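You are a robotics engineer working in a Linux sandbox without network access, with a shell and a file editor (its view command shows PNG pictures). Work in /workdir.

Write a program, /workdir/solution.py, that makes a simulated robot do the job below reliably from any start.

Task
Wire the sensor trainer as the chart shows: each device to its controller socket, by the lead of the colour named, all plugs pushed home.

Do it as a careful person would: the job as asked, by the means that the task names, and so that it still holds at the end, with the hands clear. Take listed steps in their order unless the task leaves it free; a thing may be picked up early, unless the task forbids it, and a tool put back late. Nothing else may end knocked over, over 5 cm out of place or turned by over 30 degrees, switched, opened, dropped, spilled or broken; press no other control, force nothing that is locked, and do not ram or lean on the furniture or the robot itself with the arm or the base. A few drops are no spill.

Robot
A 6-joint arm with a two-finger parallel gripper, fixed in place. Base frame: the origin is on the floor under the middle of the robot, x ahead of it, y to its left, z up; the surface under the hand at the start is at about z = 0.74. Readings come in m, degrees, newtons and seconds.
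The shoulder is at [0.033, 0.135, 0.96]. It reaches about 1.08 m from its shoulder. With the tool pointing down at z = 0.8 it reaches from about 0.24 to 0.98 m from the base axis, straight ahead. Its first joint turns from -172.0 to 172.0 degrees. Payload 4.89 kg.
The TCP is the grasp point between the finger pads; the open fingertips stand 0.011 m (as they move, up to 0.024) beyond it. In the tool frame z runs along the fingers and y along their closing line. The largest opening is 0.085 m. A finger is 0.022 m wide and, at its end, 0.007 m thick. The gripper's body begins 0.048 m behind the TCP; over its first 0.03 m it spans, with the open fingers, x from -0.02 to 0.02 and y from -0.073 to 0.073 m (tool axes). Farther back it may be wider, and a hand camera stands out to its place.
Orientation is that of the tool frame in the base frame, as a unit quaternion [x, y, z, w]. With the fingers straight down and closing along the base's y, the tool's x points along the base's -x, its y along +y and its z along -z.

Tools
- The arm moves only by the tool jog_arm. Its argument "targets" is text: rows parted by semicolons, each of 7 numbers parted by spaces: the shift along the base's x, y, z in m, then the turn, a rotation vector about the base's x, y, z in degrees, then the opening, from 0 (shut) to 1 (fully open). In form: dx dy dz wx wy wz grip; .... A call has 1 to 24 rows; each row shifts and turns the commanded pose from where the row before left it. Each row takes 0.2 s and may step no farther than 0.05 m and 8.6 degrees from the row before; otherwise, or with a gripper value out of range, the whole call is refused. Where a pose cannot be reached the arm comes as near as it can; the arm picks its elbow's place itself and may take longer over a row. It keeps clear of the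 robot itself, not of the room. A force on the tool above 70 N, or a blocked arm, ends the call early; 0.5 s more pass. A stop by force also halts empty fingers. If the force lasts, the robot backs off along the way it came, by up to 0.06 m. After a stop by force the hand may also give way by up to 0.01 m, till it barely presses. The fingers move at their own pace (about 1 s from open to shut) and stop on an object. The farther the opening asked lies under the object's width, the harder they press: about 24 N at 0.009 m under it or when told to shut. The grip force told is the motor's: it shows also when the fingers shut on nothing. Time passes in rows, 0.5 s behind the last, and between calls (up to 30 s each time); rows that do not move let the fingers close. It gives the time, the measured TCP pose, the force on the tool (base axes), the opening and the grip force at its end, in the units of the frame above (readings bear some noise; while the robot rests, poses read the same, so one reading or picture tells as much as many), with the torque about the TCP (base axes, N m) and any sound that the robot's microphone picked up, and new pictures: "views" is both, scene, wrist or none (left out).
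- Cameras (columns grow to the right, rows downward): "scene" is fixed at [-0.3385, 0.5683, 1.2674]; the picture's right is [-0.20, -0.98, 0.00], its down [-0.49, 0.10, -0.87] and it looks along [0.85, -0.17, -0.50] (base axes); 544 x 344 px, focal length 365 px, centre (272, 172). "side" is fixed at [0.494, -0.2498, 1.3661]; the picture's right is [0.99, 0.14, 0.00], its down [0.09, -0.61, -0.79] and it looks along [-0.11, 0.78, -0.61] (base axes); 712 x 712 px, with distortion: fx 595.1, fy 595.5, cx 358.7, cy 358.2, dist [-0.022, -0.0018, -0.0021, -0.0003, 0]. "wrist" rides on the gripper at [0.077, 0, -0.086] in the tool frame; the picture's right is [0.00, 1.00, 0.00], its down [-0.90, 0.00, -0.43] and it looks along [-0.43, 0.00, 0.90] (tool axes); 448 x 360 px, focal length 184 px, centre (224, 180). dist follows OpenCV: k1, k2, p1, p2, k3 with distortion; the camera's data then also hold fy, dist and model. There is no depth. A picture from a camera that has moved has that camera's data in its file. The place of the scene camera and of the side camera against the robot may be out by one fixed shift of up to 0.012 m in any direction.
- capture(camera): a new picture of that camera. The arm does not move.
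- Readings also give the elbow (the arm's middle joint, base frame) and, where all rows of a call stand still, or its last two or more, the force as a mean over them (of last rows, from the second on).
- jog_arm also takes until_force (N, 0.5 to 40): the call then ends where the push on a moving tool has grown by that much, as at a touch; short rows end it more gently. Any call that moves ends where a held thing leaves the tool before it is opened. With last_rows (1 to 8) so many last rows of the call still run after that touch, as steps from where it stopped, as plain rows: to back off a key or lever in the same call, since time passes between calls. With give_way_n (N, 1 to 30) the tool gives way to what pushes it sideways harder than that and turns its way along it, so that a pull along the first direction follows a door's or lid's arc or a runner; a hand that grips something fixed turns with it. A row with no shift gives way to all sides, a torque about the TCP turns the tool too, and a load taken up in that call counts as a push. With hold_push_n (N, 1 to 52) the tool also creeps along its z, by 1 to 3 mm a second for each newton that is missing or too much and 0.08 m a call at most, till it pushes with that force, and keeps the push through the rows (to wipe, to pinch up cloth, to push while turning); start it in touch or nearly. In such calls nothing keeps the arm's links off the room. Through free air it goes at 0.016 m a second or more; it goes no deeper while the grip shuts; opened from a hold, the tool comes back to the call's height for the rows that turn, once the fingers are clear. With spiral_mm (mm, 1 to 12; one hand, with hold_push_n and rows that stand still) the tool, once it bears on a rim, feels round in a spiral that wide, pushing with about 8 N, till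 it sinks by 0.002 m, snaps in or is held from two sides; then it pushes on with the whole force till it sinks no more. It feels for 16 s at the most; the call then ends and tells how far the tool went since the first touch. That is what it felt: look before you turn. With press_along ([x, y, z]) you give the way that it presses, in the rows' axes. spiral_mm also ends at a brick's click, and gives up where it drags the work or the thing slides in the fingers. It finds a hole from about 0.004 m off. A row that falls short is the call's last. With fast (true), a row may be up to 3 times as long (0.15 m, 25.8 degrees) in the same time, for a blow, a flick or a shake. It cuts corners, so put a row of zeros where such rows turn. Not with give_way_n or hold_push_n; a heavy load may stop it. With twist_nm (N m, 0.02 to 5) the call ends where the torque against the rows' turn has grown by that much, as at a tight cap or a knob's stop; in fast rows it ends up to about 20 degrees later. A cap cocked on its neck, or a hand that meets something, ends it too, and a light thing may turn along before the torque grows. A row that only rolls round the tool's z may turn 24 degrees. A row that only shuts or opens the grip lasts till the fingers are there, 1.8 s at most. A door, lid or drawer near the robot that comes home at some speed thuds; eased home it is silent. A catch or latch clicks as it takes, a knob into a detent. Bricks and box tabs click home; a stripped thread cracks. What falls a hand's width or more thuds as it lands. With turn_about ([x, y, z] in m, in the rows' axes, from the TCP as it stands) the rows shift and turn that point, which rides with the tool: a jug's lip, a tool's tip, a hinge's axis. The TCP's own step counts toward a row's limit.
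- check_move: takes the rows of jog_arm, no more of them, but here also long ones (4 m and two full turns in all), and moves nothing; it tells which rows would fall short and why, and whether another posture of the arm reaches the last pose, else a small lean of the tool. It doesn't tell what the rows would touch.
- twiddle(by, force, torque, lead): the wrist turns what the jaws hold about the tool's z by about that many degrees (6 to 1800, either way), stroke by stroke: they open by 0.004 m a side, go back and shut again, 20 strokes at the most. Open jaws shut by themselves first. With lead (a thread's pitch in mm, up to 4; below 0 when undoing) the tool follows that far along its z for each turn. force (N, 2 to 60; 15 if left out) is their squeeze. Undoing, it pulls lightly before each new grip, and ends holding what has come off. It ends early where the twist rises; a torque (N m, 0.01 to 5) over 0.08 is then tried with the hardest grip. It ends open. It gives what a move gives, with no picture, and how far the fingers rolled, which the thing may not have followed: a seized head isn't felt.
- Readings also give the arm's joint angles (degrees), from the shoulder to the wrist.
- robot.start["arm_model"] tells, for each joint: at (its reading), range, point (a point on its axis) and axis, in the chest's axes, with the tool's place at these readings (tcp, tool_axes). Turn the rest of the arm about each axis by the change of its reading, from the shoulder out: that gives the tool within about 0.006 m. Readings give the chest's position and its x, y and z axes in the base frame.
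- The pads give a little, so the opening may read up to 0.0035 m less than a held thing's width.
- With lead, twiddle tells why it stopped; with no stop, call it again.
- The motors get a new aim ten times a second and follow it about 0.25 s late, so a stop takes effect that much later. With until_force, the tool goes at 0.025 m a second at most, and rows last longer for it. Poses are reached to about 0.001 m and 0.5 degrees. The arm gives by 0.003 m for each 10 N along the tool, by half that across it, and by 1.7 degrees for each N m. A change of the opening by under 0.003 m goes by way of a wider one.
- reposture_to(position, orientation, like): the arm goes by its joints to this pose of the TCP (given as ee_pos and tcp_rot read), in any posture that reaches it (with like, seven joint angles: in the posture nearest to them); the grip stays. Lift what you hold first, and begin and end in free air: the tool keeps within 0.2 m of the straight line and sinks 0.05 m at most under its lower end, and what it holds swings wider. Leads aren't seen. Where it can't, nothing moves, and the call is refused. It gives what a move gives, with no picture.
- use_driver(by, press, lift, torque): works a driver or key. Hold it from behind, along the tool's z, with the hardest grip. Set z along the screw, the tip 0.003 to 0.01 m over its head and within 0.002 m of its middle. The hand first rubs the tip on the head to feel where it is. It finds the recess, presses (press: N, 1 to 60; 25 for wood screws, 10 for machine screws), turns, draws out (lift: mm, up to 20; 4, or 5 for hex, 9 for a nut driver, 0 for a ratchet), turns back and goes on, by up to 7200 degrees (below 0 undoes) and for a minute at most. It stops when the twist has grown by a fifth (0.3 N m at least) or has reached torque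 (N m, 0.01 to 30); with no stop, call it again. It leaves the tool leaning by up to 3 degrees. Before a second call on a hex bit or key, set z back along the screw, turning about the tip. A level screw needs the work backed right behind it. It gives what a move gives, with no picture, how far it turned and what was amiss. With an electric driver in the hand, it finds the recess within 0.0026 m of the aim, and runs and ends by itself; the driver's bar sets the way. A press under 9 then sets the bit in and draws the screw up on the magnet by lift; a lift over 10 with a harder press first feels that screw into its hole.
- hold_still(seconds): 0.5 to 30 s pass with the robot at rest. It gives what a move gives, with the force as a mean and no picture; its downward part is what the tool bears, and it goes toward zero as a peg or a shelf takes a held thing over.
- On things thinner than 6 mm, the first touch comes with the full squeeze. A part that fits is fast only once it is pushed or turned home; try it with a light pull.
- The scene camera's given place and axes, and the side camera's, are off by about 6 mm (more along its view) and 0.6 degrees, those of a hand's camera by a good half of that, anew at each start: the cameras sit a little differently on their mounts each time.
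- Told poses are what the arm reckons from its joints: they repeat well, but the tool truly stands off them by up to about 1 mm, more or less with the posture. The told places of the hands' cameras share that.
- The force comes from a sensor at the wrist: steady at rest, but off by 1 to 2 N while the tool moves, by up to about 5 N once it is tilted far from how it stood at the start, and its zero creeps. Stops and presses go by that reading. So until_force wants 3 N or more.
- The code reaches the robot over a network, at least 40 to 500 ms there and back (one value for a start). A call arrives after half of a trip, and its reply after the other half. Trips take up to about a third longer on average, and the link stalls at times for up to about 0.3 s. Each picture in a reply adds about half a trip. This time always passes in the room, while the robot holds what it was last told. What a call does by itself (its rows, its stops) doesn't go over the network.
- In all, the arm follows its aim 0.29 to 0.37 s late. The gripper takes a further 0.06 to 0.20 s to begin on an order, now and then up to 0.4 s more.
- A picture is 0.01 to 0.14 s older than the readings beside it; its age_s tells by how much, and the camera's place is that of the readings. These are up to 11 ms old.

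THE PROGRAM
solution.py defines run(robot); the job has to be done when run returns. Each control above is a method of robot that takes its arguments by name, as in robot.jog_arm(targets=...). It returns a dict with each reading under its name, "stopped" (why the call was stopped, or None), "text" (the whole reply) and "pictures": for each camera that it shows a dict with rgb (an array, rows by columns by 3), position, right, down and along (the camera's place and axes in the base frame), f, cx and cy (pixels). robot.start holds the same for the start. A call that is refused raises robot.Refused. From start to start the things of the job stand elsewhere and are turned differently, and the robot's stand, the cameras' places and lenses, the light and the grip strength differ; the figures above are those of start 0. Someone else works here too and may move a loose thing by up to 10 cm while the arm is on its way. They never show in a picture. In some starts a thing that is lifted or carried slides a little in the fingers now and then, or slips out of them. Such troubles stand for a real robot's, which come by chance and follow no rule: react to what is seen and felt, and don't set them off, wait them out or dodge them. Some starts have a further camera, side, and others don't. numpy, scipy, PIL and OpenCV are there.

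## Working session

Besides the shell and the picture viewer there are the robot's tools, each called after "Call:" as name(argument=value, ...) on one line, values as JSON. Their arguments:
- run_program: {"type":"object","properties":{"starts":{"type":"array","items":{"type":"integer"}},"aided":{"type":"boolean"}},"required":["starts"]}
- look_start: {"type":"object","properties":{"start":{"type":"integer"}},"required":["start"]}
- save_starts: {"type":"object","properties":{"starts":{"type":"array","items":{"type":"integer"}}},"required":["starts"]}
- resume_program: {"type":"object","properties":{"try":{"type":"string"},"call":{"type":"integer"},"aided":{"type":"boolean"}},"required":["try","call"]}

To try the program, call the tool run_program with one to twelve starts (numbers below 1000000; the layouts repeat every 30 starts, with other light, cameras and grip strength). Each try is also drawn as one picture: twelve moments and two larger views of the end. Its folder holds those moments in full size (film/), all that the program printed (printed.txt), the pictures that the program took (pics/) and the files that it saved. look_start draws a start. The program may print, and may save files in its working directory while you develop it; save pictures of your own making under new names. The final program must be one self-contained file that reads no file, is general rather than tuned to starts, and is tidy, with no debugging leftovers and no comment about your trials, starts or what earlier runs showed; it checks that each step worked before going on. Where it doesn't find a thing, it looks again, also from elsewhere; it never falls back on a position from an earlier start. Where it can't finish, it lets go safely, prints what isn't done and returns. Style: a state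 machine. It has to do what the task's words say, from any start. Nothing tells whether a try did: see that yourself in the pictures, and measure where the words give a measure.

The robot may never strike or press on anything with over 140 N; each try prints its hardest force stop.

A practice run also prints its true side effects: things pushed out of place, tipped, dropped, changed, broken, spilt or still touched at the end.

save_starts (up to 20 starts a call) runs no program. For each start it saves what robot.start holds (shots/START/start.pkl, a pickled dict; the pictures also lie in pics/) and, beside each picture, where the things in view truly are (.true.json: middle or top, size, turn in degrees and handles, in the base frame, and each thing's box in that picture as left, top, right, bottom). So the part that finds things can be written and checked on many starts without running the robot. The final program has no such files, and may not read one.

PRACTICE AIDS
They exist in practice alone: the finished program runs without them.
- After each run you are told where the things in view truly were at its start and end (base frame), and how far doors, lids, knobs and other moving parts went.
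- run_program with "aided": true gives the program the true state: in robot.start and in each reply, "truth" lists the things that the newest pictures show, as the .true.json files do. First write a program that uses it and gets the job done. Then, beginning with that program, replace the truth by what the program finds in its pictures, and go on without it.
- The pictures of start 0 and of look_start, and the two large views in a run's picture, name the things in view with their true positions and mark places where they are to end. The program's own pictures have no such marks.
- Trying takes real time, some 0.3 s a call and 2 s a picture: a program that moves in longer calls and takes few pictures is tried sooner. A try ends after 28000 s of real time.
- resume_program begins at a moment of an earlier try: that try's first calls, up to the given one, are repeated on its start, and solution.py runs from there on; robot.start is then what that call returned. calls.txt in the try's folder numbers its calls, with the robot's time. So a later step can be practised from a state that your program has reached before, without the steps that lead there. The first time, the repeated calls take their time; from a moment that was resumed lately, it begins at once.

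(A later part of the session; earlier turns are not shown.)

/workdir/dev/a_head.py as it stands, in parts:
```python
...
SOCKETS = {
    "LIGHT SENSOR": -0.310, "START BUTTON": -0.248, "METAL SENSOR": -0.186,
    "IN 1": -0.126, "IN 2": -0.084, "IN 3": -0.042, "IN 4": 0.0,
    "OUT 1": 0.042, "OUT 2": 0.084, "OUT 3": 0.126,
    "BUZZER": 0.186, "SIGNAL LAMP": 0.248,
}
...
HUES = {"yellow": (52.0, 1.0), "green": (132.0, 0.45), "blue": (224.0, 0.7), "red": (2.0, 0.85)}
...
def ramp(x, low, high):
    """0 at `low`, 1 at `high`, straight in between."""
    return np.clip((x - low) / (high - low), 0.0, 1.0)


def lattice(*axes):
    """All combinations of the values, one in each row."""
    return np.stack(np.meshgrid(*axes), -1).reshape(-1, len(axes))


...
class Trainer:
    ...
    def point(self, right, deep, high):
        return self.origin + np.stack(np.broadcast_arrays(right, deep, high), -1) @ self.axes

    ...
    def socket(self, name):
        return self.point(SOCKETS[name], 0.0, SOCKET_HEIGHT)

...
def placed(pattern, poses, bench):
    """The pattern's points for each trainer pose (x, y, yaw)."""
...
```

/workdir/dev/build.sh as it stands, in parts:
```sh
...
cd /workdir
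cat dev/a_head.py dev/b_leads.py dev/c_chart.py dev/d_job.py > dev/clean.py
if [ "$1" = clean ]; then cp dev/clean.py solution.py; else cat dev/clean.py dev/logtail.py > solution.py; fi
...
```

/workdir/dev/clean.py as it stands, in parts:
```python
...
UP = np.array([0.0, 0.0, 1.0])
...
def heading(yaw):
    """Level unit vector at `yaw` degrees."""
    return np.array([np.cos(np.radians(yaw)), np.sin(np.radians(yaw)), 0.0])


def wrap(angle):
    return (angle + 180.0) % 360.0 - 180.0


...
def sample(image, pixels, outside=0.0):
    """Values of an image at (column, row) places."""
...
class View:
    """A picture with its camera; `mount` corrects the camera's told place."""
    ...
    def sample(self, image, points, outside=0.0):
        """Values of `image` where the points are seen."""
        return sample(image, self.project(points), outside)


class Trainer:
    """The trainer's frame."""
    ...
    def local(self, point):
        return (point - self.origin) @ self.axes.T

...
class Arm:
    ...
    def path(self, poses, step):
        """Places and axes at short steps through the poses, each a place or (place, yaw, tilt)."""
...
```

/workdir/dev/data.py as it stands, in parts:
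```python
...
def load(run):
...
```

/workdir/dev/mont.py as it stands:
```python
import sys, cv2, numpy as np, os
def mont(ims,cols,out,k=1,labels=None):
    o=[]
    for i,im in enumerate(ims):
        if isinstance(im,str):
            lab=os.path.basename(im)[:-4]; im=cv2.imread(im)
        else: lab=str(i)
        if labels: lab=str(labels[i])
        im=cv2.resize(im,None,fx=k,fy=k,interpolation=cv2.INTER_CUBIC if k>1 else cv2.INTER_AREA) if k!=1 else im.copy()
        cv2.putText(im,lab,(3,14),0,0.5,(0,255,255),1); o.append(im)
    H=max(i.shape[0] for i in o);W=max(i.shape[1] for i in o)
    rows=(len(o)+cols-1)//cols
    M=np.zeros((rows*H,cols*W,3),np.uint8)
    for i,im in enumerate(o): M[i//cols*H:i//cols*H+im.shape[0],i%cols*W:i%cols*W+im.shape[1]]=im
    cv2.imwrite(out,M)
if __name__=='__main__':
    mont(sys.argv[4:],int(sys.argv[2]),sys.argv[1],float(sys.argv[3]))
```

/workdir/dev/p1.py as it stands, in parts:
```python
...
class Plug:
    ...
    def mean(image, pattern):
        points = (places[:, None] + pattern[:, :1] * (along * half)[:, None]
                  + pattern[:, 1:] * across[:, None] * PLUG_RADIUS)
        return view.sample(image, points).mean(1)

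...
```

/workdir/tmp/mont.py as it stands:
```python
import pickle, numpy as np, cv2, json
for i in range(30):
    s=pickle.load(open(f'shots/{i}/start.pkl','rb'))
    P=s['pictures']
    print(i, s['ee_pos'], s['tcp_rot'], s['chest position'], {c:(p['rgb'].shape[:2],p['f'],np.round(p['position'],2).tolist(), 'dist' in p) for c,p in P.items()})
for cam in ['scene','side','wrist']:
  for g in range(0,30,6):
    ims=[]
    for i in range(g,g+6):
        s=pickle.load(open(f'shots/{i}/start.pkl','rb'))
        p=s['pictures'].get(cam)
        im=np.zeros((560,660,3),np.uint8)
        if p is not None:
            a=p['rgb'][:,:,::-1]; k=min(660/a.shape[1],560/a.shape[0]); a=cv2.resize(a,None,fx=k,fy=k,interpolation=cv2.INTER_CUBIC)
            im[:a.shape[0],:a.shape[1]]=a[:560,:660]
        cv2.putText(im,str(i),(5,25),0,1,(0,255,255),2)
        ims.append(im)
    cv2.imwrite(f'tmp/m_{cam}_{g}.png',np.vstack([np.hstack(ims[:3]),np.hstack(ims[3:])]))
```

View /workdir/tmp/m.png

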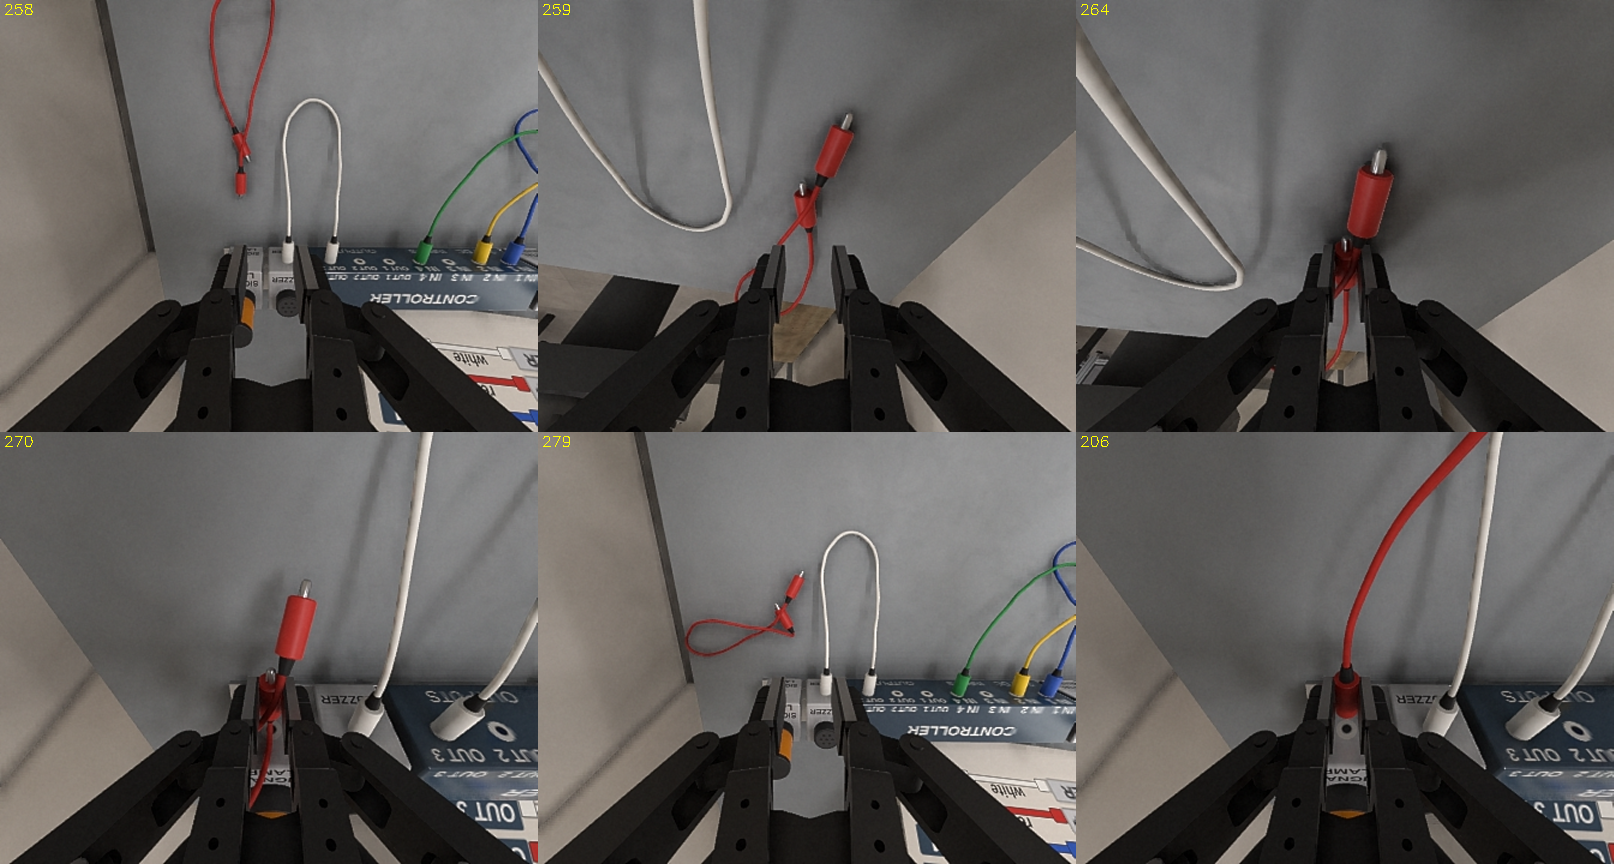

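```bash
cd /workdir && cat > tmp/slide.py <<'E'
import pickle,sys,glob,numpy as np
sys.path.insert(0,'dev')
from clean import *
for d in sorted(glob.glob(sys.argv[1])):
    L=pickle.load(open(d+'/log.pkl','rb'))
    prev=None;out=[]
    for i,(n,k,r) in enumerate(L):
        if 'ee_pos' not in r or 'truth' not in r: continue
        if r['width']>0.02: prev=None; continue
        p=np.array(r['ee_pos']); R=Rotation.from_quat(r['tcp_rot']).as_matrix()
        c=min((t for t in r['truth'] if t['name'].endswith('plug')),key=lambda t:np.linalg.norm(np.array(t['centre'])-p))
        o=(np.array(c['centre'])-p)@R*1000
        if prev is not None and np.linalg.norm(o-prev)>2.5 and 'hold_push_n' not in k: out.append('#%d %s %s->%s'%(i,r['state'],prev.round(0),o.round(0)))
        prev=o
    print(d[-2:],*out,sep='\n   ')
E
python3 tmp/slide.py 'runs/01[01]_start*'; grep -h -i -E "slid|slip|moved|someone" runs/011_start*/printed.txt | head
```

```text
22
30
31
33
35
   #34 lay_mate [-3. -1. 20.]->[-2.  0. 23.]
   #108 lay_mate [-3. -1. 20.]->[-2. -0. 23.]
   #226 carry [-3.  0. 20.]->[-2. -0. 23.]
36
39
   #35 lay_mate [-3. -0. 21.]->[-3.  1. 24.]
   #87 lift_lead [-3. -0. 21.]->[-2. -0. 25.]
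43
   #106 lift_lead [-2. -0. 20.]->[-2. -0. 23.]
48
   #201 lift_lead [-3.  0. 20.]->[-2. -0. 23.]
54
55
56
58
```

```bash
cd /workdir && cat > tmp/ch0.py <<'E'
import pickle,sys,glob,numpy as np
sys.path.insert(0,'dev')
from mont import mont
D=[]
for d in sorted(glob.glob('runs/01[01]_start*')):
    L=pickle.load(open(d+'/log.pkl','rb')); cal=pickle.load(open(d+'/cal.pkl','rb'))
    r=[r for n,k,r in L if r.get('state')=='read_chart'][0]
    D.append((d[-2:],r['pictures']['wrist'],cal[0],cal[1],[t for t in r['truth'] if 'chart' in t['name']]))
pickle.dump(D,open('tmp/charts.pkl','wb'))
mont([p['rgb'][::-1,::-1,::-1] for _,p,_,_,_ in D[:6]],3,'tmp/m.png',1.3,[d[0] for d in D])
for d in D: print(d[0],d[4])
E
python3 tmp/ch0.py
```

```text
22 [{'name': 'wiring chart', 'centre': [0.995, 0.0, 0.873], 'size': [0.42, 0.193, 0.265], 'yaw': -94.0, 'tilt': 0, 'foot_top_z': [0.74, 1.005]}]
30 [{'name': 'wiring chart', 'centre': [0.739, 0.696, 0.873], 'size': [0.42, 0.193, 0.265], 'yaw': -46.0, 'tilt': 0, 'foot_top_z': [0.74, 1.005]}]
31 [{'name': 'wiring chart', 'centre': [0.709, -0.699, 0.873], 'size': [0.42, 0.193, 0.265], 'yaw': -129.0, 'tilt': 0, 'foot_top_z': [0.74, 1.005]}]
33 [{'name': 'wiring chart', 'centre': [0.973, 0.056, 0.873], 'size': [0.42, 0.193, 0.265], 'yaw': -98.0, 'tilt': 0, 'foot_top_z': [0.74, 1.005]}]
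35 [{'name': 'wiring chart', 'centre': [1.063, -0.059, 0.873], 'size': [0.42, 0.193, 0.265], 'yaw': -93.0, 'tilt': 0, 'foot_top_z': [0.74, 1.005]}]
36 [{'name': 'wiring chart', 'centre': [0.906, -0.183, 0.873], 'size': [0.42, 0.193, 0.265], 'yaw': -84.0, 'tilt': 0, 'foot_top_z': [0.74, 1.005]}]
39 [{'name': 'wiring chart', 'centre': [1.001, -0.245, 0.873], 'size': [0.42, 0.193, 0.265], 'yaw': -95.0, 'tilt': 0, 'foot_top_z': [0.74, 1.005]}]
43 [{'name': 'wiring chart', 'centre': [1.09, -0.018, 0.873], 'size': [0.42, 0.193, 0.265], 'yaw': -97.0, 'tilt': 0, 'foot_top_z': [0.74, 1.005]}]
48 [{'name': 'wiring chart', 'centre': [1.144, -0.107, 0.873], 'size': [0.42, 0.193, 0.265], 'yaw': -98.0, 'tilt': 0, 'foot_top_z': [0.74, 1.005]}]
54 [{'name': 'wiring chart', 'centre': [0.844, 0.66, 0.873], 'size': [0.42, 0.193, 0.265], 'yaw': -43.0, 'tilt': 0, 'foot_top_z': [0.74, 1.005]}]
55 [{'name': 'wiring chart', 'centre': [1.007, -0.023, 0.873], 'size': [0.42, 0.193, 0.265], 'yaw': -87.0, 'tilt': 0, 'foot_top_z': [0.74, 1.005]}]
56 [{'name': 'wiring chart', 'centre': [0.962, -0.004, 0.873], 'size': [0.42, 0.193, 0.265], 'yaw': -93.0, 'tilt': 0, 'foot_top_z': [0.74, 1.005]}]
58 [{'name': 'wiring chart', 'centre': [0.949, 0.017, 0.873], 'size': [0.42, 0.193, 0.265], 'yaw': -90.0, 'tilt': 0, 'foot_top_z': [0.74, 1.005]}]
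```

View /workdir/tmp/m.png

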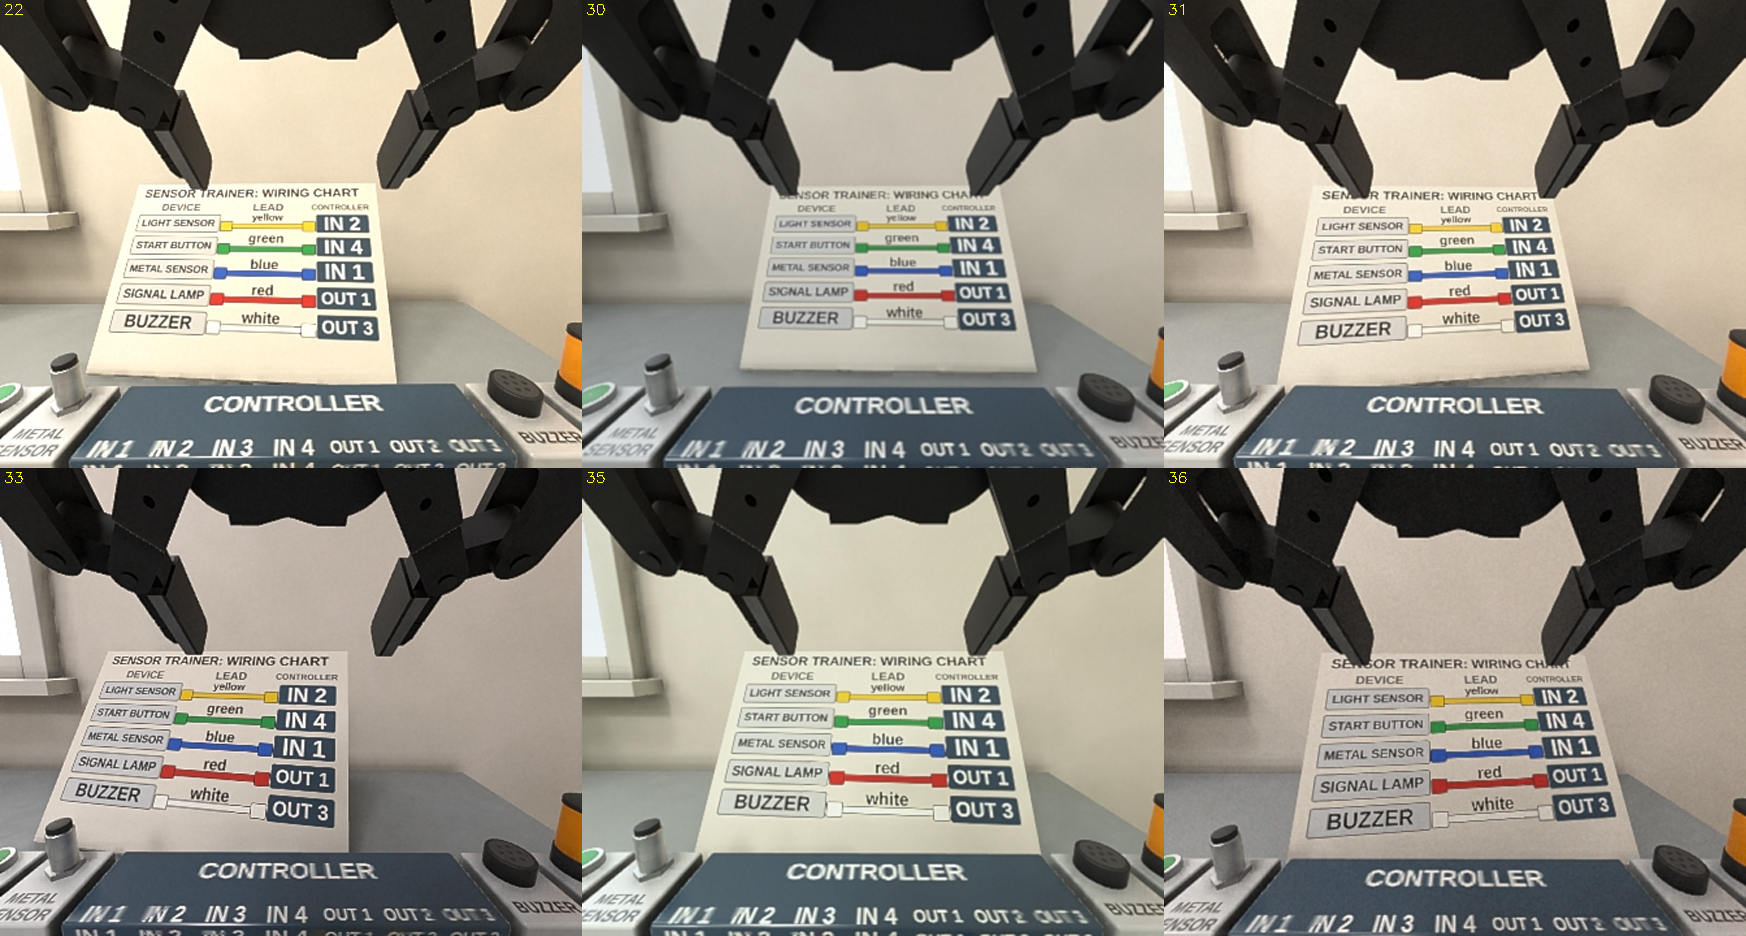

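```bash
cd /workdir && cat > tmp/ch1.py <<'E'
import pickle,sys,glob,numpy as np
sys.path.insert(0,'dev')
from mont import mont
from clean import *
D=pickle.load(open('tmp/charts.pkl','rb'))
ims=[]
lean=float(sys.argv[1]); back=float(sys.argv[2])
for n,p,cal,mount,t in D:
    tr=Trainer(*cal); v=View(p,mount); t=t[0]; c=np.array(t['centre']); yaw=t['yaw']+90
    print(n,tr.local(c).round(3),round(wrap(yaw-tr.yaw),1))
    up=heading(yaw)*np.sin(np.radians(lean))+UP*np.cos(np.radians(lean)); right=heading(yaw-90)
    c=c+heading(yaw)*back
    u=np.arange(-0.25,0.25,0.001); w=np.arange(0.18,-0.18,-0.001)
    ims.append(v.sample(v.rgb,c+u[None,:,None]*right+w[:,None,None]*up).astype(np.uint8)[...,::-1])
mont([ims[i] for i in (0,3,5,6,8,9)],3,'tmp/m.png',1)
E
python3 tmp/ch1.py 35 0; python3 -c "
import PIL,cv2;print(PIL.__version__,cv2.__version__)
from PIL import ImageFont;print(ImageFont.load_default(20))"
```

```text
22 [-0.071  0.244  0.133] -4.0
30 [0.012 0.266 0.133] -1.1
31 [-0.026  0.245  0.132] 5.9
33 [-0.127  0.223  0.132] -7.9
35 [-0.011  0.213  0.133] -3.2
36 [0.013 0.206 0.133] 6.0
39 [0.074 0.251 0.133] -5.0
43 [-0.053  0.24   0.132] -6.7
48 [0.039 0.244 0.132] -8.0
54 [0.111 0.263 0.132] 1.8
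55 [-0.098  0.257  0.133] 3.1
56 [-0.067  0.264  0.134] -3.0
58 [0.012 0.249 0.133] -0.0
12.3.0 4.12.0
<PIL.ImageFont.FreeTypeFont object at 0x7f528758d6a0>
```

View /workdir/tmp/m.png

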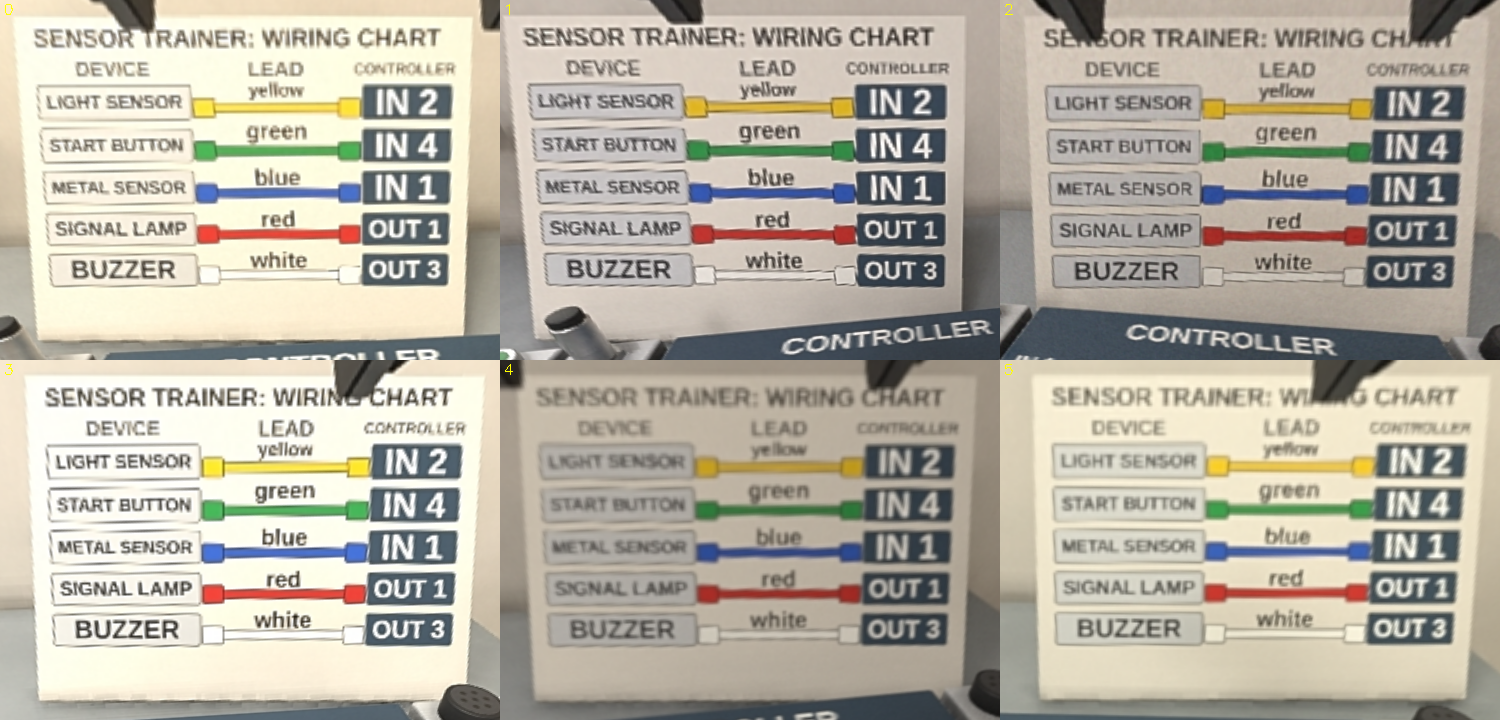

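```bash
cd /workdir && python3 tmp/ch1.py 27 -0.018 >/dev/null
```

```text
(no output)
```

View /workdir/tmp/m.png

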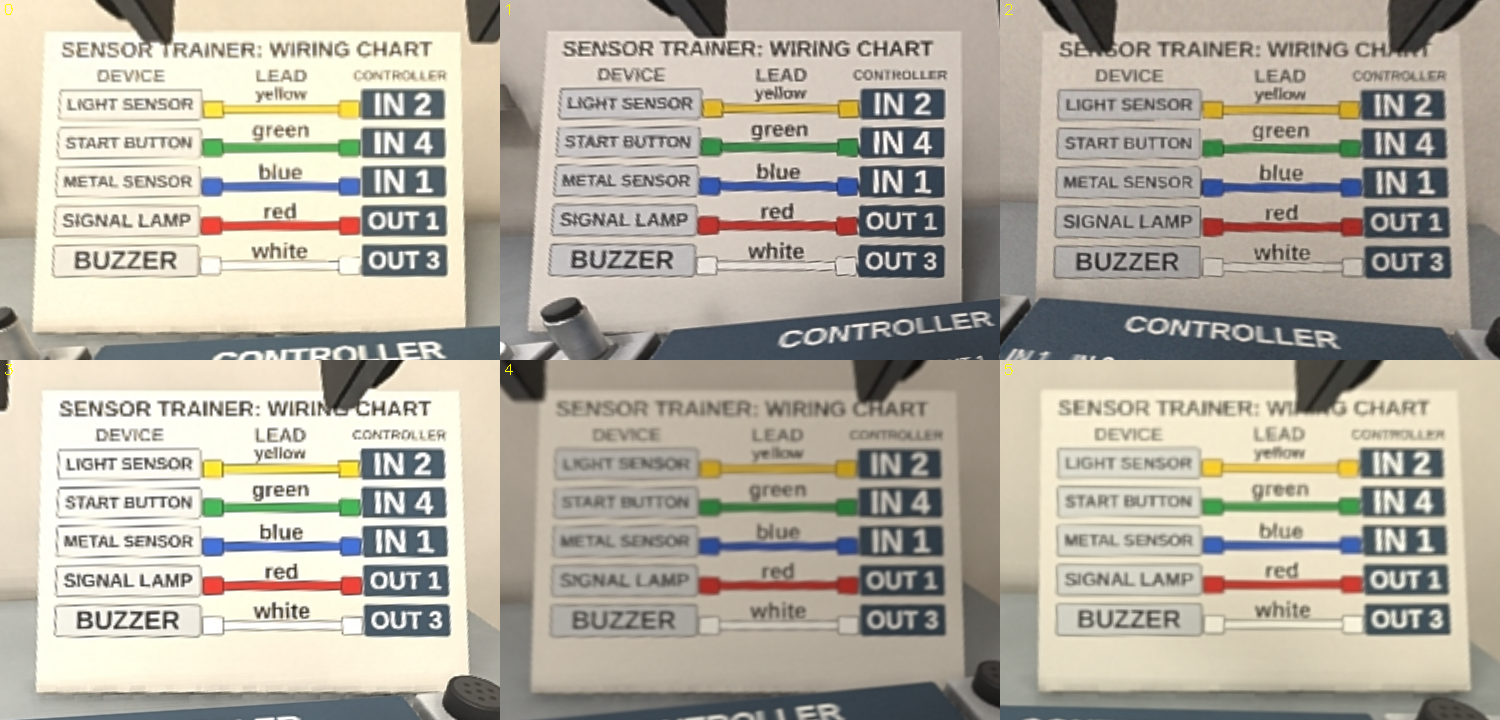

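```bash
cd /workdir && cat > dev/c_chart.py <<'E'


# ---------------------------------------------------------------- reading the chart

class Chart:
    """The wiring chart, which leans back behind the trainer. Each row shows a device, a lead and a socket."""

    LEAN, MIDDLE_HEIGHT = 30.0, 0.131
    ROWS = np.array([0.08, 0.04, 0.0, -0.04, -0.08])
    DEVICE_COLUMN, LEAD_COLUMN, SOCKET_COLUMN = -0.122, 0.03, 0.154
    LEAD_DROP = 0.004

    def __init__(self, view, trainer):
        self.view = view
        spots = np.vstack([self.SOCKET_COLUMN * np.eye(2)[0] + lattice([-0.037, 0.037], [-0.01, 0.0, 0.01]),
                           self.SOCKET_COLUMN * np.eye(2)[0] + lattice([-0.02, 0.0, 0.02], [-0.012, 0.012]),
                           lattice([-0.04, -0.02, 0.03, 0.08, 0.1], [-self.LEAD_DROP])])
        blanks = np.vstack([self.SOCKET_COLUMN * np.eye(2)[0] + lattice([-0.03, 0.0, 0.03], [-0.02, 0.02]),
                            lattice([0.202], [-0.01, 0.0, 0.01]), lattice([-0.015, 0.075], [-0.014, 0.006]),
                            lattice([-0.054], [-0.004, 0.006])])
        pattern = np.vstack([np.vstack([spots, blanks]) + (0.0, row) for row in self.ROWS])
        ink = np.tile(np.r_[np.ones(len(spots)), np.zeros(len(blanks))], len(self.ROWS))
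        darkness = -cv2.GaussianBlur(view.rgb.min(2), (0, 0), 0.7)

        def scores(poses):
            seen = view.sample(darkness, placed(self.on_sheet(*pattern.T), poses, trainer.bench))
            return standardised(seen) @ standardised(ink)

        rough = lattice(np.arange(-0.25, 0.25, 0.008), np.arange(0.1, 0.4, 0.008), np.arange(-20, 21, 4))
        pose, self.match = best_pose(scores, np.column_stack([trainer.point(*rough.T[:2], 0.0)[:, :2],
                                                              trainer.yaw + rough[:, 2]]), (0.003, 0.0015, 0.0007))
        self.frame = Trainer(*pose, trainer.bench)

    def on_sheet(self, across, up):
        """(right, deep, high) from the chart's foot for places on the sheet."""
        lean = np.radians(self.LEAN)
        return np.stack(np.broadcast_arrays(across, up * np.sin(lean), self.MIDDLE_HEIGHT + up * np.cos(lean)), -1)

    def patch(self, across, up, width, height):
        """An upright picture of a part of the sheet, two pixels to the millimetre."""
        places = self.on_sheet(across + np.arange(-width / 2, width / 2, 0.0005),
                               up - np.arange(-height / 2, height / 2, 0.0005)[:, None])
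        return self.view.sample(self.view.rgb, self.frame.origin + places @ self.frame.axes)

    def colour_scores(self, row):
        """How well each of the leads' colours matches the line in a row."""
        paper = np.percentile(self.patch(self.LEAD_COLUMN, row, 0.1, 0.03), 75, (0, 1))
        line = np.median(self.patch(self.LEAD_COLUMN, row - self.LEAD_DROP, 0.1, 0.004), (0, 1))
        hue, saturation, _ = cv2.cvtColor((line / paper).astype(np.float32)[None, None], cv2.COLOR_RGB2HSV)[0, 0]
        coloured = ramp(saturation, 0.15, 0.35)
        return [coloured * ramp(abs(wrap(hue - own)), 45, 10) for own, _ in HUES.values()] + [1.0 - coloured]

    def socket_scores(self, row, names):
        """How well each name matches the label in a row: its word and its number count apart."""
        word = self.patch(self.SOCKET_COLUMN - 0.009, row, 0.064, 0.03).mean(2)
        number = self.patch(self.SOCKET_COLUMN + 0.025, row, 0.03, 0.03).mean(2)
        return [(text_match(word, name.split()[0], (16, 23)) + text_match(number, name.split()[1], (16, 23))) / 2
                for name in names]

    def device_scores(self, row, names):
        label = -self.patch(self.DEVICE_COLUMN, row, 0.142, 0.026).mean(2)
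        return [text_match(label, name, (10, 18)) for name in names]


def standardised(values):
    values = values - values.mean(-1, keepdims=True)
    return values / (np.linalg.norm(values, axis=-1, keepdims=True) + 1e-6)


def best_pose(scores, poses, sizes):
    """The pose (x, y, yaw) with the highest score, refined in steps of these sizes, and its score."""
    for size in (*sizes, 0.0):
        values = scores(poses)
        pose = poses[np.argmax(values)]
        poses = pose + lattice(*[np.arange(-4, 5)] * 3) * [size, size, size * 250]
    return pose, values.max()


def text_match(patch, text, heights):
    """How well light, bold capitals of a height (mm) within this range match somewhere in the patch."""
    font = ImageFont.load_default(80)
    left, top, right, bottom = font.getbbox(text, stroke_width=2)
    canvas = Image.new("L", (max(right - left + 16, 64), bottom - top + 16))
    ImageDraw.Draw(canvas).text(((canvas.width - left - right) // 2, 8 - top), text, 255, font, stroke_width=2)
    best = 0.0
    for height, stretch in lattice(np.linspace(*heights, 8), np.arange(0.85, 1.3, 0.03)):
        scale = 2 * height / (bottom - top)
        letters = cv2.resize(np.float32(canvas), None, fx=scale * stretch, fy=scale, interpolation=cv2.INTER_AREA)
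        if np.all(np.less_equal(letters.shape, patch.shape)):
            letters = cv2.GaussianBlur(letters, (0, 0), 2.5)
            best = max(best, cv2.matchTemplate(patch, letters, cv2.TM_CCOEFF_NORMED).max())
    return best
E
cat > tmp/ch2.py <<'E'
import pickle,sys,glob,numpy as np,time
sys.path.insert(0,'dev')
from mont import mont
from PIL import Image,ImageDraw,ImageFont
exec(open('dev/a_head.py').read()+open('dev/c_chart.py').read())
D=pickle.load(open('tmp/charts.pkl','rb'))
dev=["LIGHT SENSOR","START BUTTON","METAL SENSOR","SIGNAL LAMP","BUZZER"]; so=["IN 2","IN 4","IN 1","OUT 1","OUT 3","IN 3","OUT 2"]
ims=[]
def mg(M):
    M=np.array(M); return ' '.join('%.2f/%+.2f'%(M[i,i],M[i,i]-np.delete(M[i],i).max()) for i in range(5))
for n,p,cal,mount,t in D:
    tr=Trainer(*cal); v=View(p,mount); t0=time.time(); c=Chart(v,tr); t=t[0]
    print(n,'%.2f'%c.match,c.frame.local(np.array(t['centre'])).round(3),round(wrap(t['yaw']+90-c.frame.yaw),1),'%.1fs'%(time.time()-t0))
    print('   dev',mg([c.device_scores(r,dev) for r in c.ROWS]),'\n   soc',mg([c.socket_scores(r,so) for r in c.ROWS]),'\n   col',mg([c.colour_scores(r) for r in c.ROWS]),'%.1fs'%(time.time()-t0))
    ims.append(c.patch(0,0,0.42,0.22).astype(np.uint8)[...,::-1])
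mont(ims[:12],3,'tmp/m.png',0.6)
E
python3 tmp/ch2.py
```

```text
22 0.90 [0.001 0.024 0.133] -2.1 1.1s
   dev 0.88/+0.27 0.84/+0.20 0.83/+0.24 0.85/+0.37 0.43/+0.06 
   soc 0.96/+0.08 0.94/+0.07 0.93/+0.08 0.91/+0.01 0.97/+0.09 
   col 1.00/+1.00 1.00/+1.00 1.00/+1.00 1.00/+1.00 1.00/+1.00 10.9s
30 0.89 [0.004 0.026 0.133] -2.3 0.9s
   dev 0.87/+0.29 0.87/+0.23 0.86/+0.23 0.87/+0.35 0.44/+0.06 
   soc 0.95/+0.08 0.95/+0.09 0.93/+0.05 0.91/+0.01 0.96/+0.05 
   col 1.00/+1.00 1.00/+1.00 1.00/+1.00 1.00/+1.00 1.00/+1.00 9.3s
31 0.89 [0.001 0.011 0.132] 1.1 0.8s
   dev 0.67/+0.14 0.72/+0.08 0.65/+0.07 0.85/+0.33 0.56/+0.18 
   soc 0.94/+0.08 0.94/+0.07 0.94/+0.07 0.91/+0.02 0.97/+0.08 
   col 1.00/+1.00 1.00/+1.00 1.00/+1.00 1.00/+1.00 1.00/+1.00 9.6s
33 0.90 [0.002 0.025 0.132] -1.4 0.9s
   dev 0.83/+0.23 0.84/+0.23 0.82/+0.23 0.79/+0.35 0.42/+0.05 
   soc 0.95/+0.07 0.92/+0.07 0.93/+0.07 0.89/+0.01 0.95/+0.09 
   col 1.00/+1.00 1.00/+1.00 1.00/+1.00 1.00/+1.00 1.00/+1.00 10.2s
35 0.90 [0.003 0.025 0.133] -2.3 0.9s
   dev 0.88/+0.28 0.86/+0.21 0.85/+0.24 0.86/+0.38 0.42/+0.05 
   soc 0.96/+0.08 0.95/+0.09 0.95/+0.07 0.92/+0.02 0.97/+0.07 
   col 1.00/+1.00 1.00/+1.00 1.00/+1.00 1.00/+1.00 1.00/+1.00 9.1s
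36 0.90 [0.002 0.026 0.133] -1.7 0.8s
   dev 0.88/+0.29 0.83/+0.22 0.79/+0.27 0.80/+0.35 0.41/+0.05 
   soc 0.97/+0.10 0.96/+0.09 0.95/+0.07 0.92/+0.02 0.97/+0.07 
   col 1.00/+1.00 1.00/+1.00 1.00/+1.00 1.00/+1.00 1.00/+1.00 9.5s
39 0.92 [-0.002  0.01   0.133] 2.0 0.9s
   dev 0.55/-0.01 0.64/+0.02 0.57/-0.01 0.78/+0.27 0.41/+0.03 
   soc 0.91/+0.07 0.92/+0.05 0.93/+0.07 0.92/+0.04 0.96/+0.08 
   col 1.00/+1.00 1.00/+1.00 1.00/+1.00 1.00/+1.00 1.00/+1.00 9.7s
43 0.88 [0.002 0.023 0.132] -1.0 1.0s
   dev 0.84/+0.25 0.84/+0.21 0.84/+0.22 0.89/+0.33 0.46/+0.07 
   soc 0.92/+0.07 0.93/+0.09 0.91/+0.05 0.92/+0.03 0.96/+0.05 
   col 1.00/+1.00 1.00/+1.00 1.00/+1.00 1.00/+1.00 1.00/+1.00 10.0s
48 0.88 [0.005 0.025 0.132] -2.4 0.8s
   dev 0.85/+0.26 0.84/+0.22 0.85/+0.23 0.84/+0.32 0.46/+0.07 
   soc 0.95/+0.09 0.95/+0.09 0.93/+0.04 0.92/+0.02 0.96/+0.06 
   col 1.00/+1.00 1.00/+1.00 1.00/+1.00 1.00/+1.00 1.00/+1.00 8.8s
54 0.89 [-0.002  0.01   0.132] 2.1 1.0s
   dev 0.85/+0.28 0.85/+0.17 0.83/+0.21 0.89/+0.32 0.55/+0.16 
   soc 0.87/+0.05 0.91/+0.06 0.92/+0.07 0.92/+0.03 0.96/+0.05 
   col 1.00/+1.00 1.00/+1.00 1.00/+1.00 1.00/+1.00 1.00/+1.00 9.9s
55 0.90 [0.001 0.025 0.133] -1.6 0.9s
   dev 0.85/+0.28 0.82/+0.23 0.81/+0.24 0.83/+0.32 0.42/+0.06 
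   soc 0.95/+0.09 0.94/+0.09 0.95/+0.09 0.91/+0.02 0.96/+0.07 
   col 1.00/+1.00 1.00/+1.00 1.00/+1.00 1.00/+1.00 1.00/+1.00 9.5s
56 0.90 [0.002 0.027 0.134] -1.8 0.9s
   dev 0.84/+0.26 0.80/+0.21 0.77/+0.21 0.82/+0.34 0.41/+0.05 
   soc 0.95/+0.09 0.93/+0.07 0.95/+0.09 0.91/+0.02 0.96/+0.08 
   col 1.00/+1.00 1.00/+1.00 1.00/+1.00 1.00/+1.00 1.00/+1.00 8.5s
58 0.89 [0.002 0.026 0.133] -2.2 0.9s
   dev 0.90/+0.31 0.89/+0.23 0.86/+0.26 0.89/+0.36 0.43/+0.05 
   soc 0.95/+0.08 0.95/+0.10 0.93/+0.05 0.93/+0.02 0.97/+0.06 
   col 1.00/+1.00 1.00/+1.00 1.00/+1.00 1.00/+1.00 1.00/+1.00 8.5s
```

View /workdir/tmp/m.png

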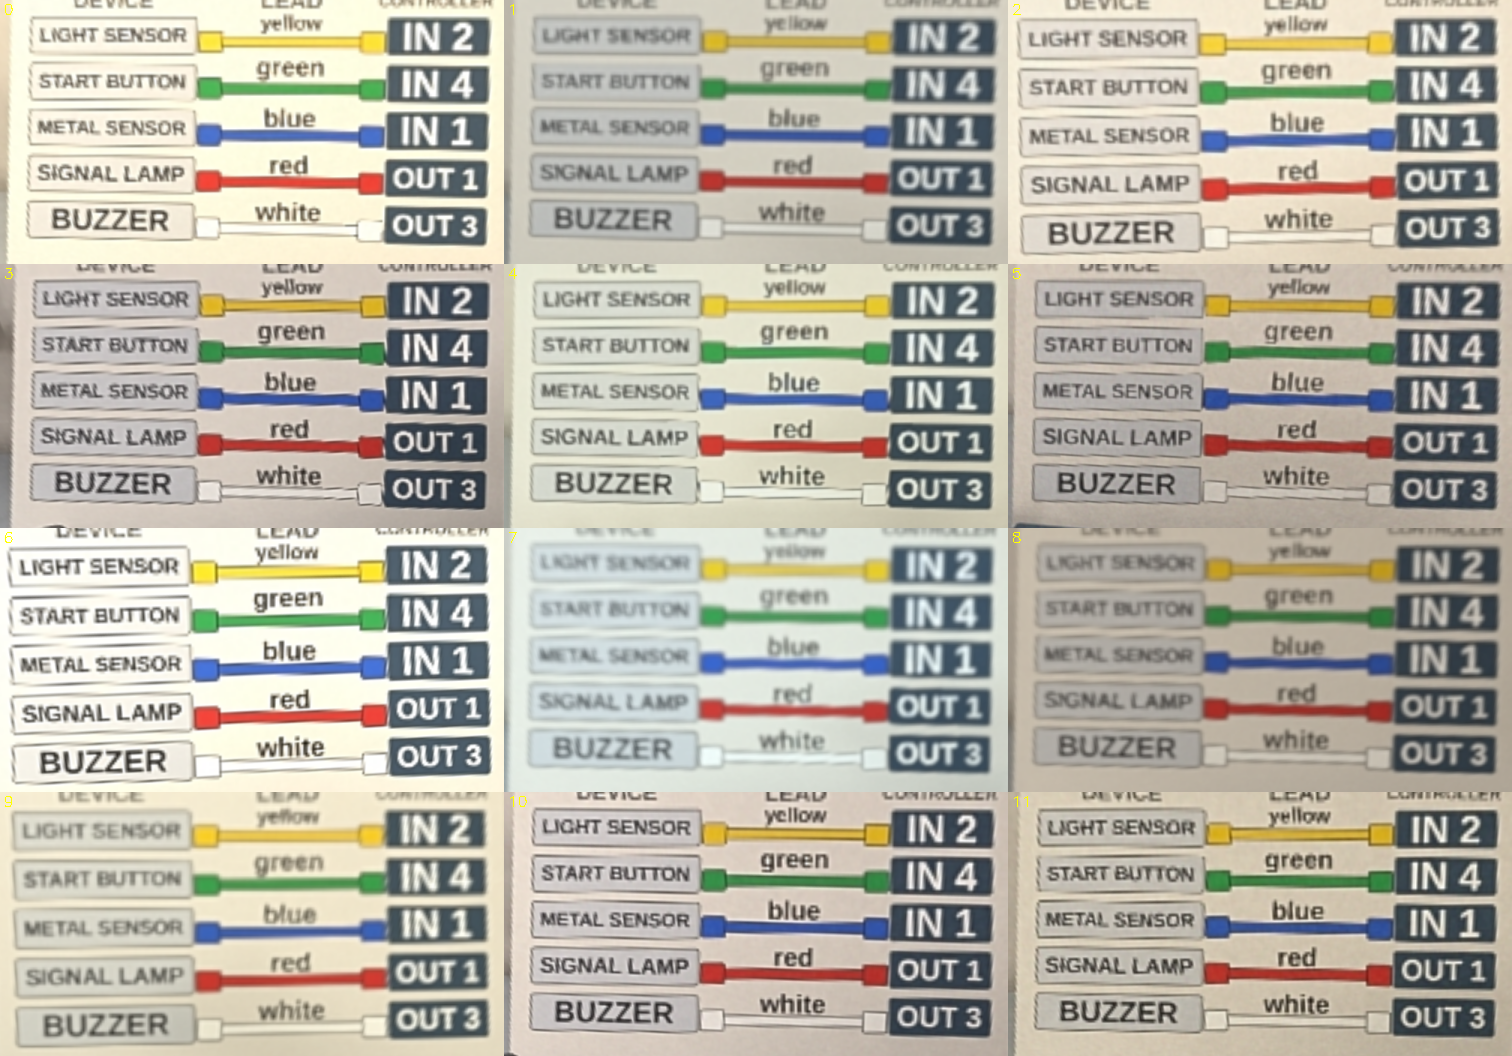

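```bash
cd /workdir && cat > dev/c_chart.py <<'E'


# ---------------------------------------------------------------- reading the chart

def standardised(values):
    values = values - values.mean(-1, keepdims=True)
    return values / (np.linalg.norm(values, axis=-1, keepdims=True) + 1e-6)


def text_match(label, text, heights):
    """How well the text, in light bold capitals of a height (pixels) in this range, matches the label."""
    font = ImageFont.load_default(80)
    left, top, right, bottom = font.getbbox(text, stroke_width=2)
    canvas = Image.new("L", (1200, 240))
    ImageDraw.Draw(canvas).text(((1200 - left - right) / 2, (240 - top - bottom) / 2), text, 255, font, stroke_width=2)
    letters = cv2.GaussianBlur(np.float32(canvas), (0, 0), 5.0)
    size = np.array(label.shape[::-1]) - (12, 8)
    best = 0.0
    for height, stretch in lattice(np.linspace(*heights, 8), np.arange(0.85, 1.25, 0.025)):
        scale = np.array([stretch, 1.0]) * height / (bottom - top)
        template = cv2.warpAffine(letters, np.column_stack([np.diag(scale), size / 2 - scale * (600, 120)]), size)
        best = max(best, cv2.matchTemplate(label, template, cv2.TM_CCOEFF_NORMED).max())
    return best


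class Chart:
    """The wiring chart, which leans back behind the trainer. Each row shows a device, a lead and a socket."""

    LEAN, MIDDLE_HEIGHT = 30.0, 0.131
    ROWS = (0.08, 0.04, 0.0, -0.04, -0.08)
    DEVICE_COLUMN, LEAD_COLUMN, SOCKET_COLUMN = -0.122, 0.03, 0.154
    LEAD_DROP = 0.004

    def __init__(self, view, trainer):
        self.view = view
        across, up = lattice(np.arange(-0.2, 0.205, 0.004), np.arange(-0.1, 0.102, 0.0035)).T
        pattern, ink = self.on_sheet(across, up), self.ink(across, up)
        darkness = -cv2.GaussianBlur(view.rgb.min(2), (0, 0), 1.0)

        def scores(poses):
            some = slice(None, None, 37 if len(poses) > 1000 else 3)
            return standardised(view.sample(darkness, placed(pattern[some], poses, trainer.bench))) @ standardised(ink[some])

        right, deep, turn = lattice(np.arange(-0.25, 0.25, 0.01), np.arange(0.1, 0.4, 0.01), np.arange(-20, 21, 4)).T
        poses = np.column_stack([trainer.point(right, deep, 0.0)[:, :2], trainer.yaw + turn])
        pose, self.match = best_pose(scores, poses, (0.004, 0.002, 0.002, 0.001, 0.001))
        self.foot = Trainer(*pose, trainer.bench)

    def ink(self, across, up):
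        """How dark the sheet is at these places."""
        def box(column, half_width, half_height, drop=0.0):
            return np.any([(np.abs(across - column) < half_width) & (np.abs(up + drop - row) < half_height)
                           for row in self.ROWS], 0)

        return (1.0 * box(self.SOCKET_COLUMN, 0.042, 0.015) - 0.4 * box(self.SOCKET_COLUMN, 0.031, 0.009)
                + 0.7 * box(self.LEAD_COLUMN, 0.08, 0.005, self.LEAD_DROP)
                + 0.1 * box(self.DEVICE_COLUMN, 0.072, 0.015) + 0.3 * box(self.DEVICE_COLUMN, 0.063, 0.006))

    def on_sheet(self, across, up):
        """(right, deep, high) from the chart's foot for places on the sheet."""
        lean = np.radians(self.LEAN)
        return np.stack(np.broadcast_arrays(across, up * np.sin(lean), self.MIDDLE_HEIGHT + up * np.cos(lean)), -1)

    def patch(self, across, up, width, height):
        """An upright picture of a part of the sheet, two pixels to the millimetre."""
        places = self.on_sheet(across + np.arange(-width / 2, width / 2, 0.0005),
                               up - np.arange(-height / 2, height / 2, 0.0005)[:, None])
        return self.view.sample(self.view.rgb, self.foot.origin + places @ self.foot.axes)

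    def colour_scores(self, row):
        """How well each of the leads' colours matches the line in a row."""
        paper = np.percentile(self.patch(self.LEAD_COLUMN, row, 0.1, 0.03), 75, (0, 1))
        line = np.median(self.patch(self.LEAD_COLUMN, row - self.LEAD_DROP, 0.1, 0.004), (0, 1))
        hue, saturation, _ = cv2.cvtColor((line / paper).astype(np.float32)[None, None], cv2.COLOR_RGB2HSV)[0, 0]
        coloured = ramp(saturation, 0.15, 0.35)
        return [coloured * ramp(abs(wrap(hue - own)), 45, 10) for own, _ in HUES.values()] + [1.0 - coloured]

    def socket_scores(self, row, names):
        label = self.patch(self.SOCKET_COLUMN, row, 0.08, 0.028).mean(2)
        return [text_match(label, name, (32, 48)) for name in names]

    def device_scores(self, row, names):
        label = -self.patch(self.DEVICE_COLUMN, row, 0.142, 0.026).mean(2)
        return [text_match(label, name, (22, 38)) for name in names]


def best_pose(scores, poses, sizes):
    """The pose (x, y, yaw) with the highest score, refined in steps of these sizes, and its score."""
    for size in (*sizes, 0.0):
        values = scores(poses)
        pose = poses[np.argmax(values)]
        poses = pose + lattice(*[np.arange(-4, 5)] * 3) * [size, size, size * 250]
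    return pose, values.max()
E
sed -i 's/c.frame/c.foot/g' tmp/ch2.py; python3 tmp/ch2.py
```

```text
22 0.73 [-0.006  0.018  0.133] -0.5 1.4s
   dev 0.62/-0.01 0.66/+0.10 0.56/-0.05 0.63/+0.10 0.49/+0.08 
   soc 0.46/-0.03 0.44/+0.03 0.39/-0.07 0.41/-0.08 0.42/-0.03 
   col 1.00/+1.00 1.00/+1.00 1.00/+1.00 1.00/+1.00 1.00/+1.00 9.8s
30 0.73 [-0.005  0.019  0.133] -0.1 1.4s
   dev 0.65/+0.03 0.66/+0.06 0.60/-0.03 0.68/+0.13 0.45/+0.08 
   soc 0.46/-0.09 0.46/+0.01 0.39/-0.14 0.39/-0.11 0.41/-0.06 
   col 1.00/+1.00 1.00/+1.00 1.00/+1.00 1.00/+1.00 1.00/+1.00 10.0s
31 0.73 [-0.006  0.017  0.132] -0.4 1.3s
   dev 0.57/+0.01 0.60/+0.03 0.55/-0.05 0.63/+0.10 0.41/+0.02 
   soc 0.47/-0.06 0.45/+0.04 0.39/-0.10 0.39/-0.09 0.42/-0.06 
   col 1.00/+1.00 1.00/+1.00 1.00/+1.00 1.00/+1.00 1.00/+1.00 9.3s
33 0.73 [-0.005  0.019  0.132] -0.2 1.3s
   dev 0.59/-0.01 0.65/+0.11 0.57/-0.07 0.61/+0.08 0.47/+0.11 
   soc 0.44/-0.04 0.42/+0.03 0.35/-0.10 0.38/-0.07 0.41/-0.03 
   col 1.00/+1.00 1.00/+1.00 1.00/+1.00 1.00/+1.00 1.00/+1.00 8.7s
35 0.74 [-0.006  0.019  0.133] -0.7 1.3s
   dev 0.59/-0.01 0.63/+0.08 0.57/-0.02 0.62/+0.10 0.43/+0.05 
   soc 0.43/-0.07 0.41/-0.00 0.36/-0.11 0.38/-0.08 0.41/-0.04 
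   col 1.00/+1.00 1.00/+1.00 1.00/+1.00 1.00/+1.00 1.00/+1.00 9.4s
36 0.72 [-0.008  0.019  0.133] 0.2 1.3s
   dev 0.56/+0.01 0.54/+0.03 0.48/+0.00 0.51/+0.02 0.36/+0.01 
   soc 0.38/-0.12 0.38/-0.03 0.32/-0.16 0.39/-0.09 0.43/-0.03 
   col 1.00/+1.00 1.00/+1.00 1.00/+1.00 1.00/+1.00 1.00/+1.00 9.2s
39 0.74 [-0.008  0.017  0.133] 0.2 1.3s
   dev 0.54/-0.01 0.59/+0.04 0.55/-0.04 0.58/+0.08 0.39/+0.03 
   soc 0.42/-0.06 0.42/+0.02 0.36/-0.09 0.39/-0.08 0.41/-0.03 
   col 1.00/+1.00 1.00/+1.00 1.00/+1.00 1.00/+1.00 1.00/+1.00 9.1s
43 0.76 [-0.005  0.017  0.132] 0.6 1.3s
   dev 0.67/+0.03 0.65/+0.04 0.62/-0.01 0.69/+0.13 0.44/+0.04 
   soc 0.52/-0.03 0.51/+0.05 0.41/-0.11 0.40/-0.11 0.41/-0.06 
   col 1.00/+1.00 1.00/+1.00 1.00/+1.00 1.00/+1.00 1.00/+1.00 9.8s
48 0.72 [-0.005  0.016  0.132] 0.3 1.5s
   dev 0.64/+0.04 0.62/+0.02 0.61/+0.00 0.66/+0.09 0.43/+0.06 
   soc 0.43/-0.11 0.44/+0.00 0.38/-0.15 0.39/-0.11 0.41/-0.06 
   col 1.00/+1.00 1.00/+1.00 1.00/+1.00 1.00/+1.00 1.00/+1.00 9.7s
54 0.71 [-0.009  0.016  0.132] 0.5 1.3s
   dev 0.61/+0.01 0.59/+0.03 0.60/-0.00 0.63/+0.08 0.44/+0.01 
   soc 0.40/-0.12 0.41/-0.03 0.35/-0.18 0.39/-0.12 0.41/-0.08 
   col 1.00/+1.00 1.00/+1.00 1.00/+1.00 1.00/+1.00 1.00/+1.00 9.8s
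55 0.73 [-0.007  0.019  0.133] -0.1 1.2s
   dev 0.55/-0.02 0.59/+0.06 0.51/-0.07 0.59/+0.08 0.45/+0.05 
   soc 0.43/-0.05 0.42/+0.02 0.35/-0.11 0.38/-0.08 0.42/-0.03 
   col 1.00/+1.00 1.00/+1.00 1.00/+1.00 1.00/+1.00 1.00/+1.00 9.1s
56 0.73 [-0.006  0.021  0.134] -0.5 1.3s
   dev 0.57/-0.02 0.62/+0.10 0.54/-0.06 0.60/+0.09 0.47/+0.07 
   soc 0.41/-0.07 0.40/+0.00 0.34/-0.11 0.39/-0.06 0.41/-0.01 
   col 1.00/+1.00 1.00/+1.00 1.00/+1.00 1.00/+1.00 1.00/+1.00 10.0s
58 0.74 [-0.007  0.018  0.133] -0.0 1.4s
   dev 0.65/+0.00 0.64/+0.07 0.58/-0.04 0.66/+0.10 0.50/+0.08 
   soc 0.47/-0.05 0.47/+0.03 0.40/-0.11 0.40/-0.11 0.42/-0.05 
   col 1.00/+1.00 1.00/+1.00 1.00/+1.00 1.00/+1.00 1.00/+1.00 10.7s
```

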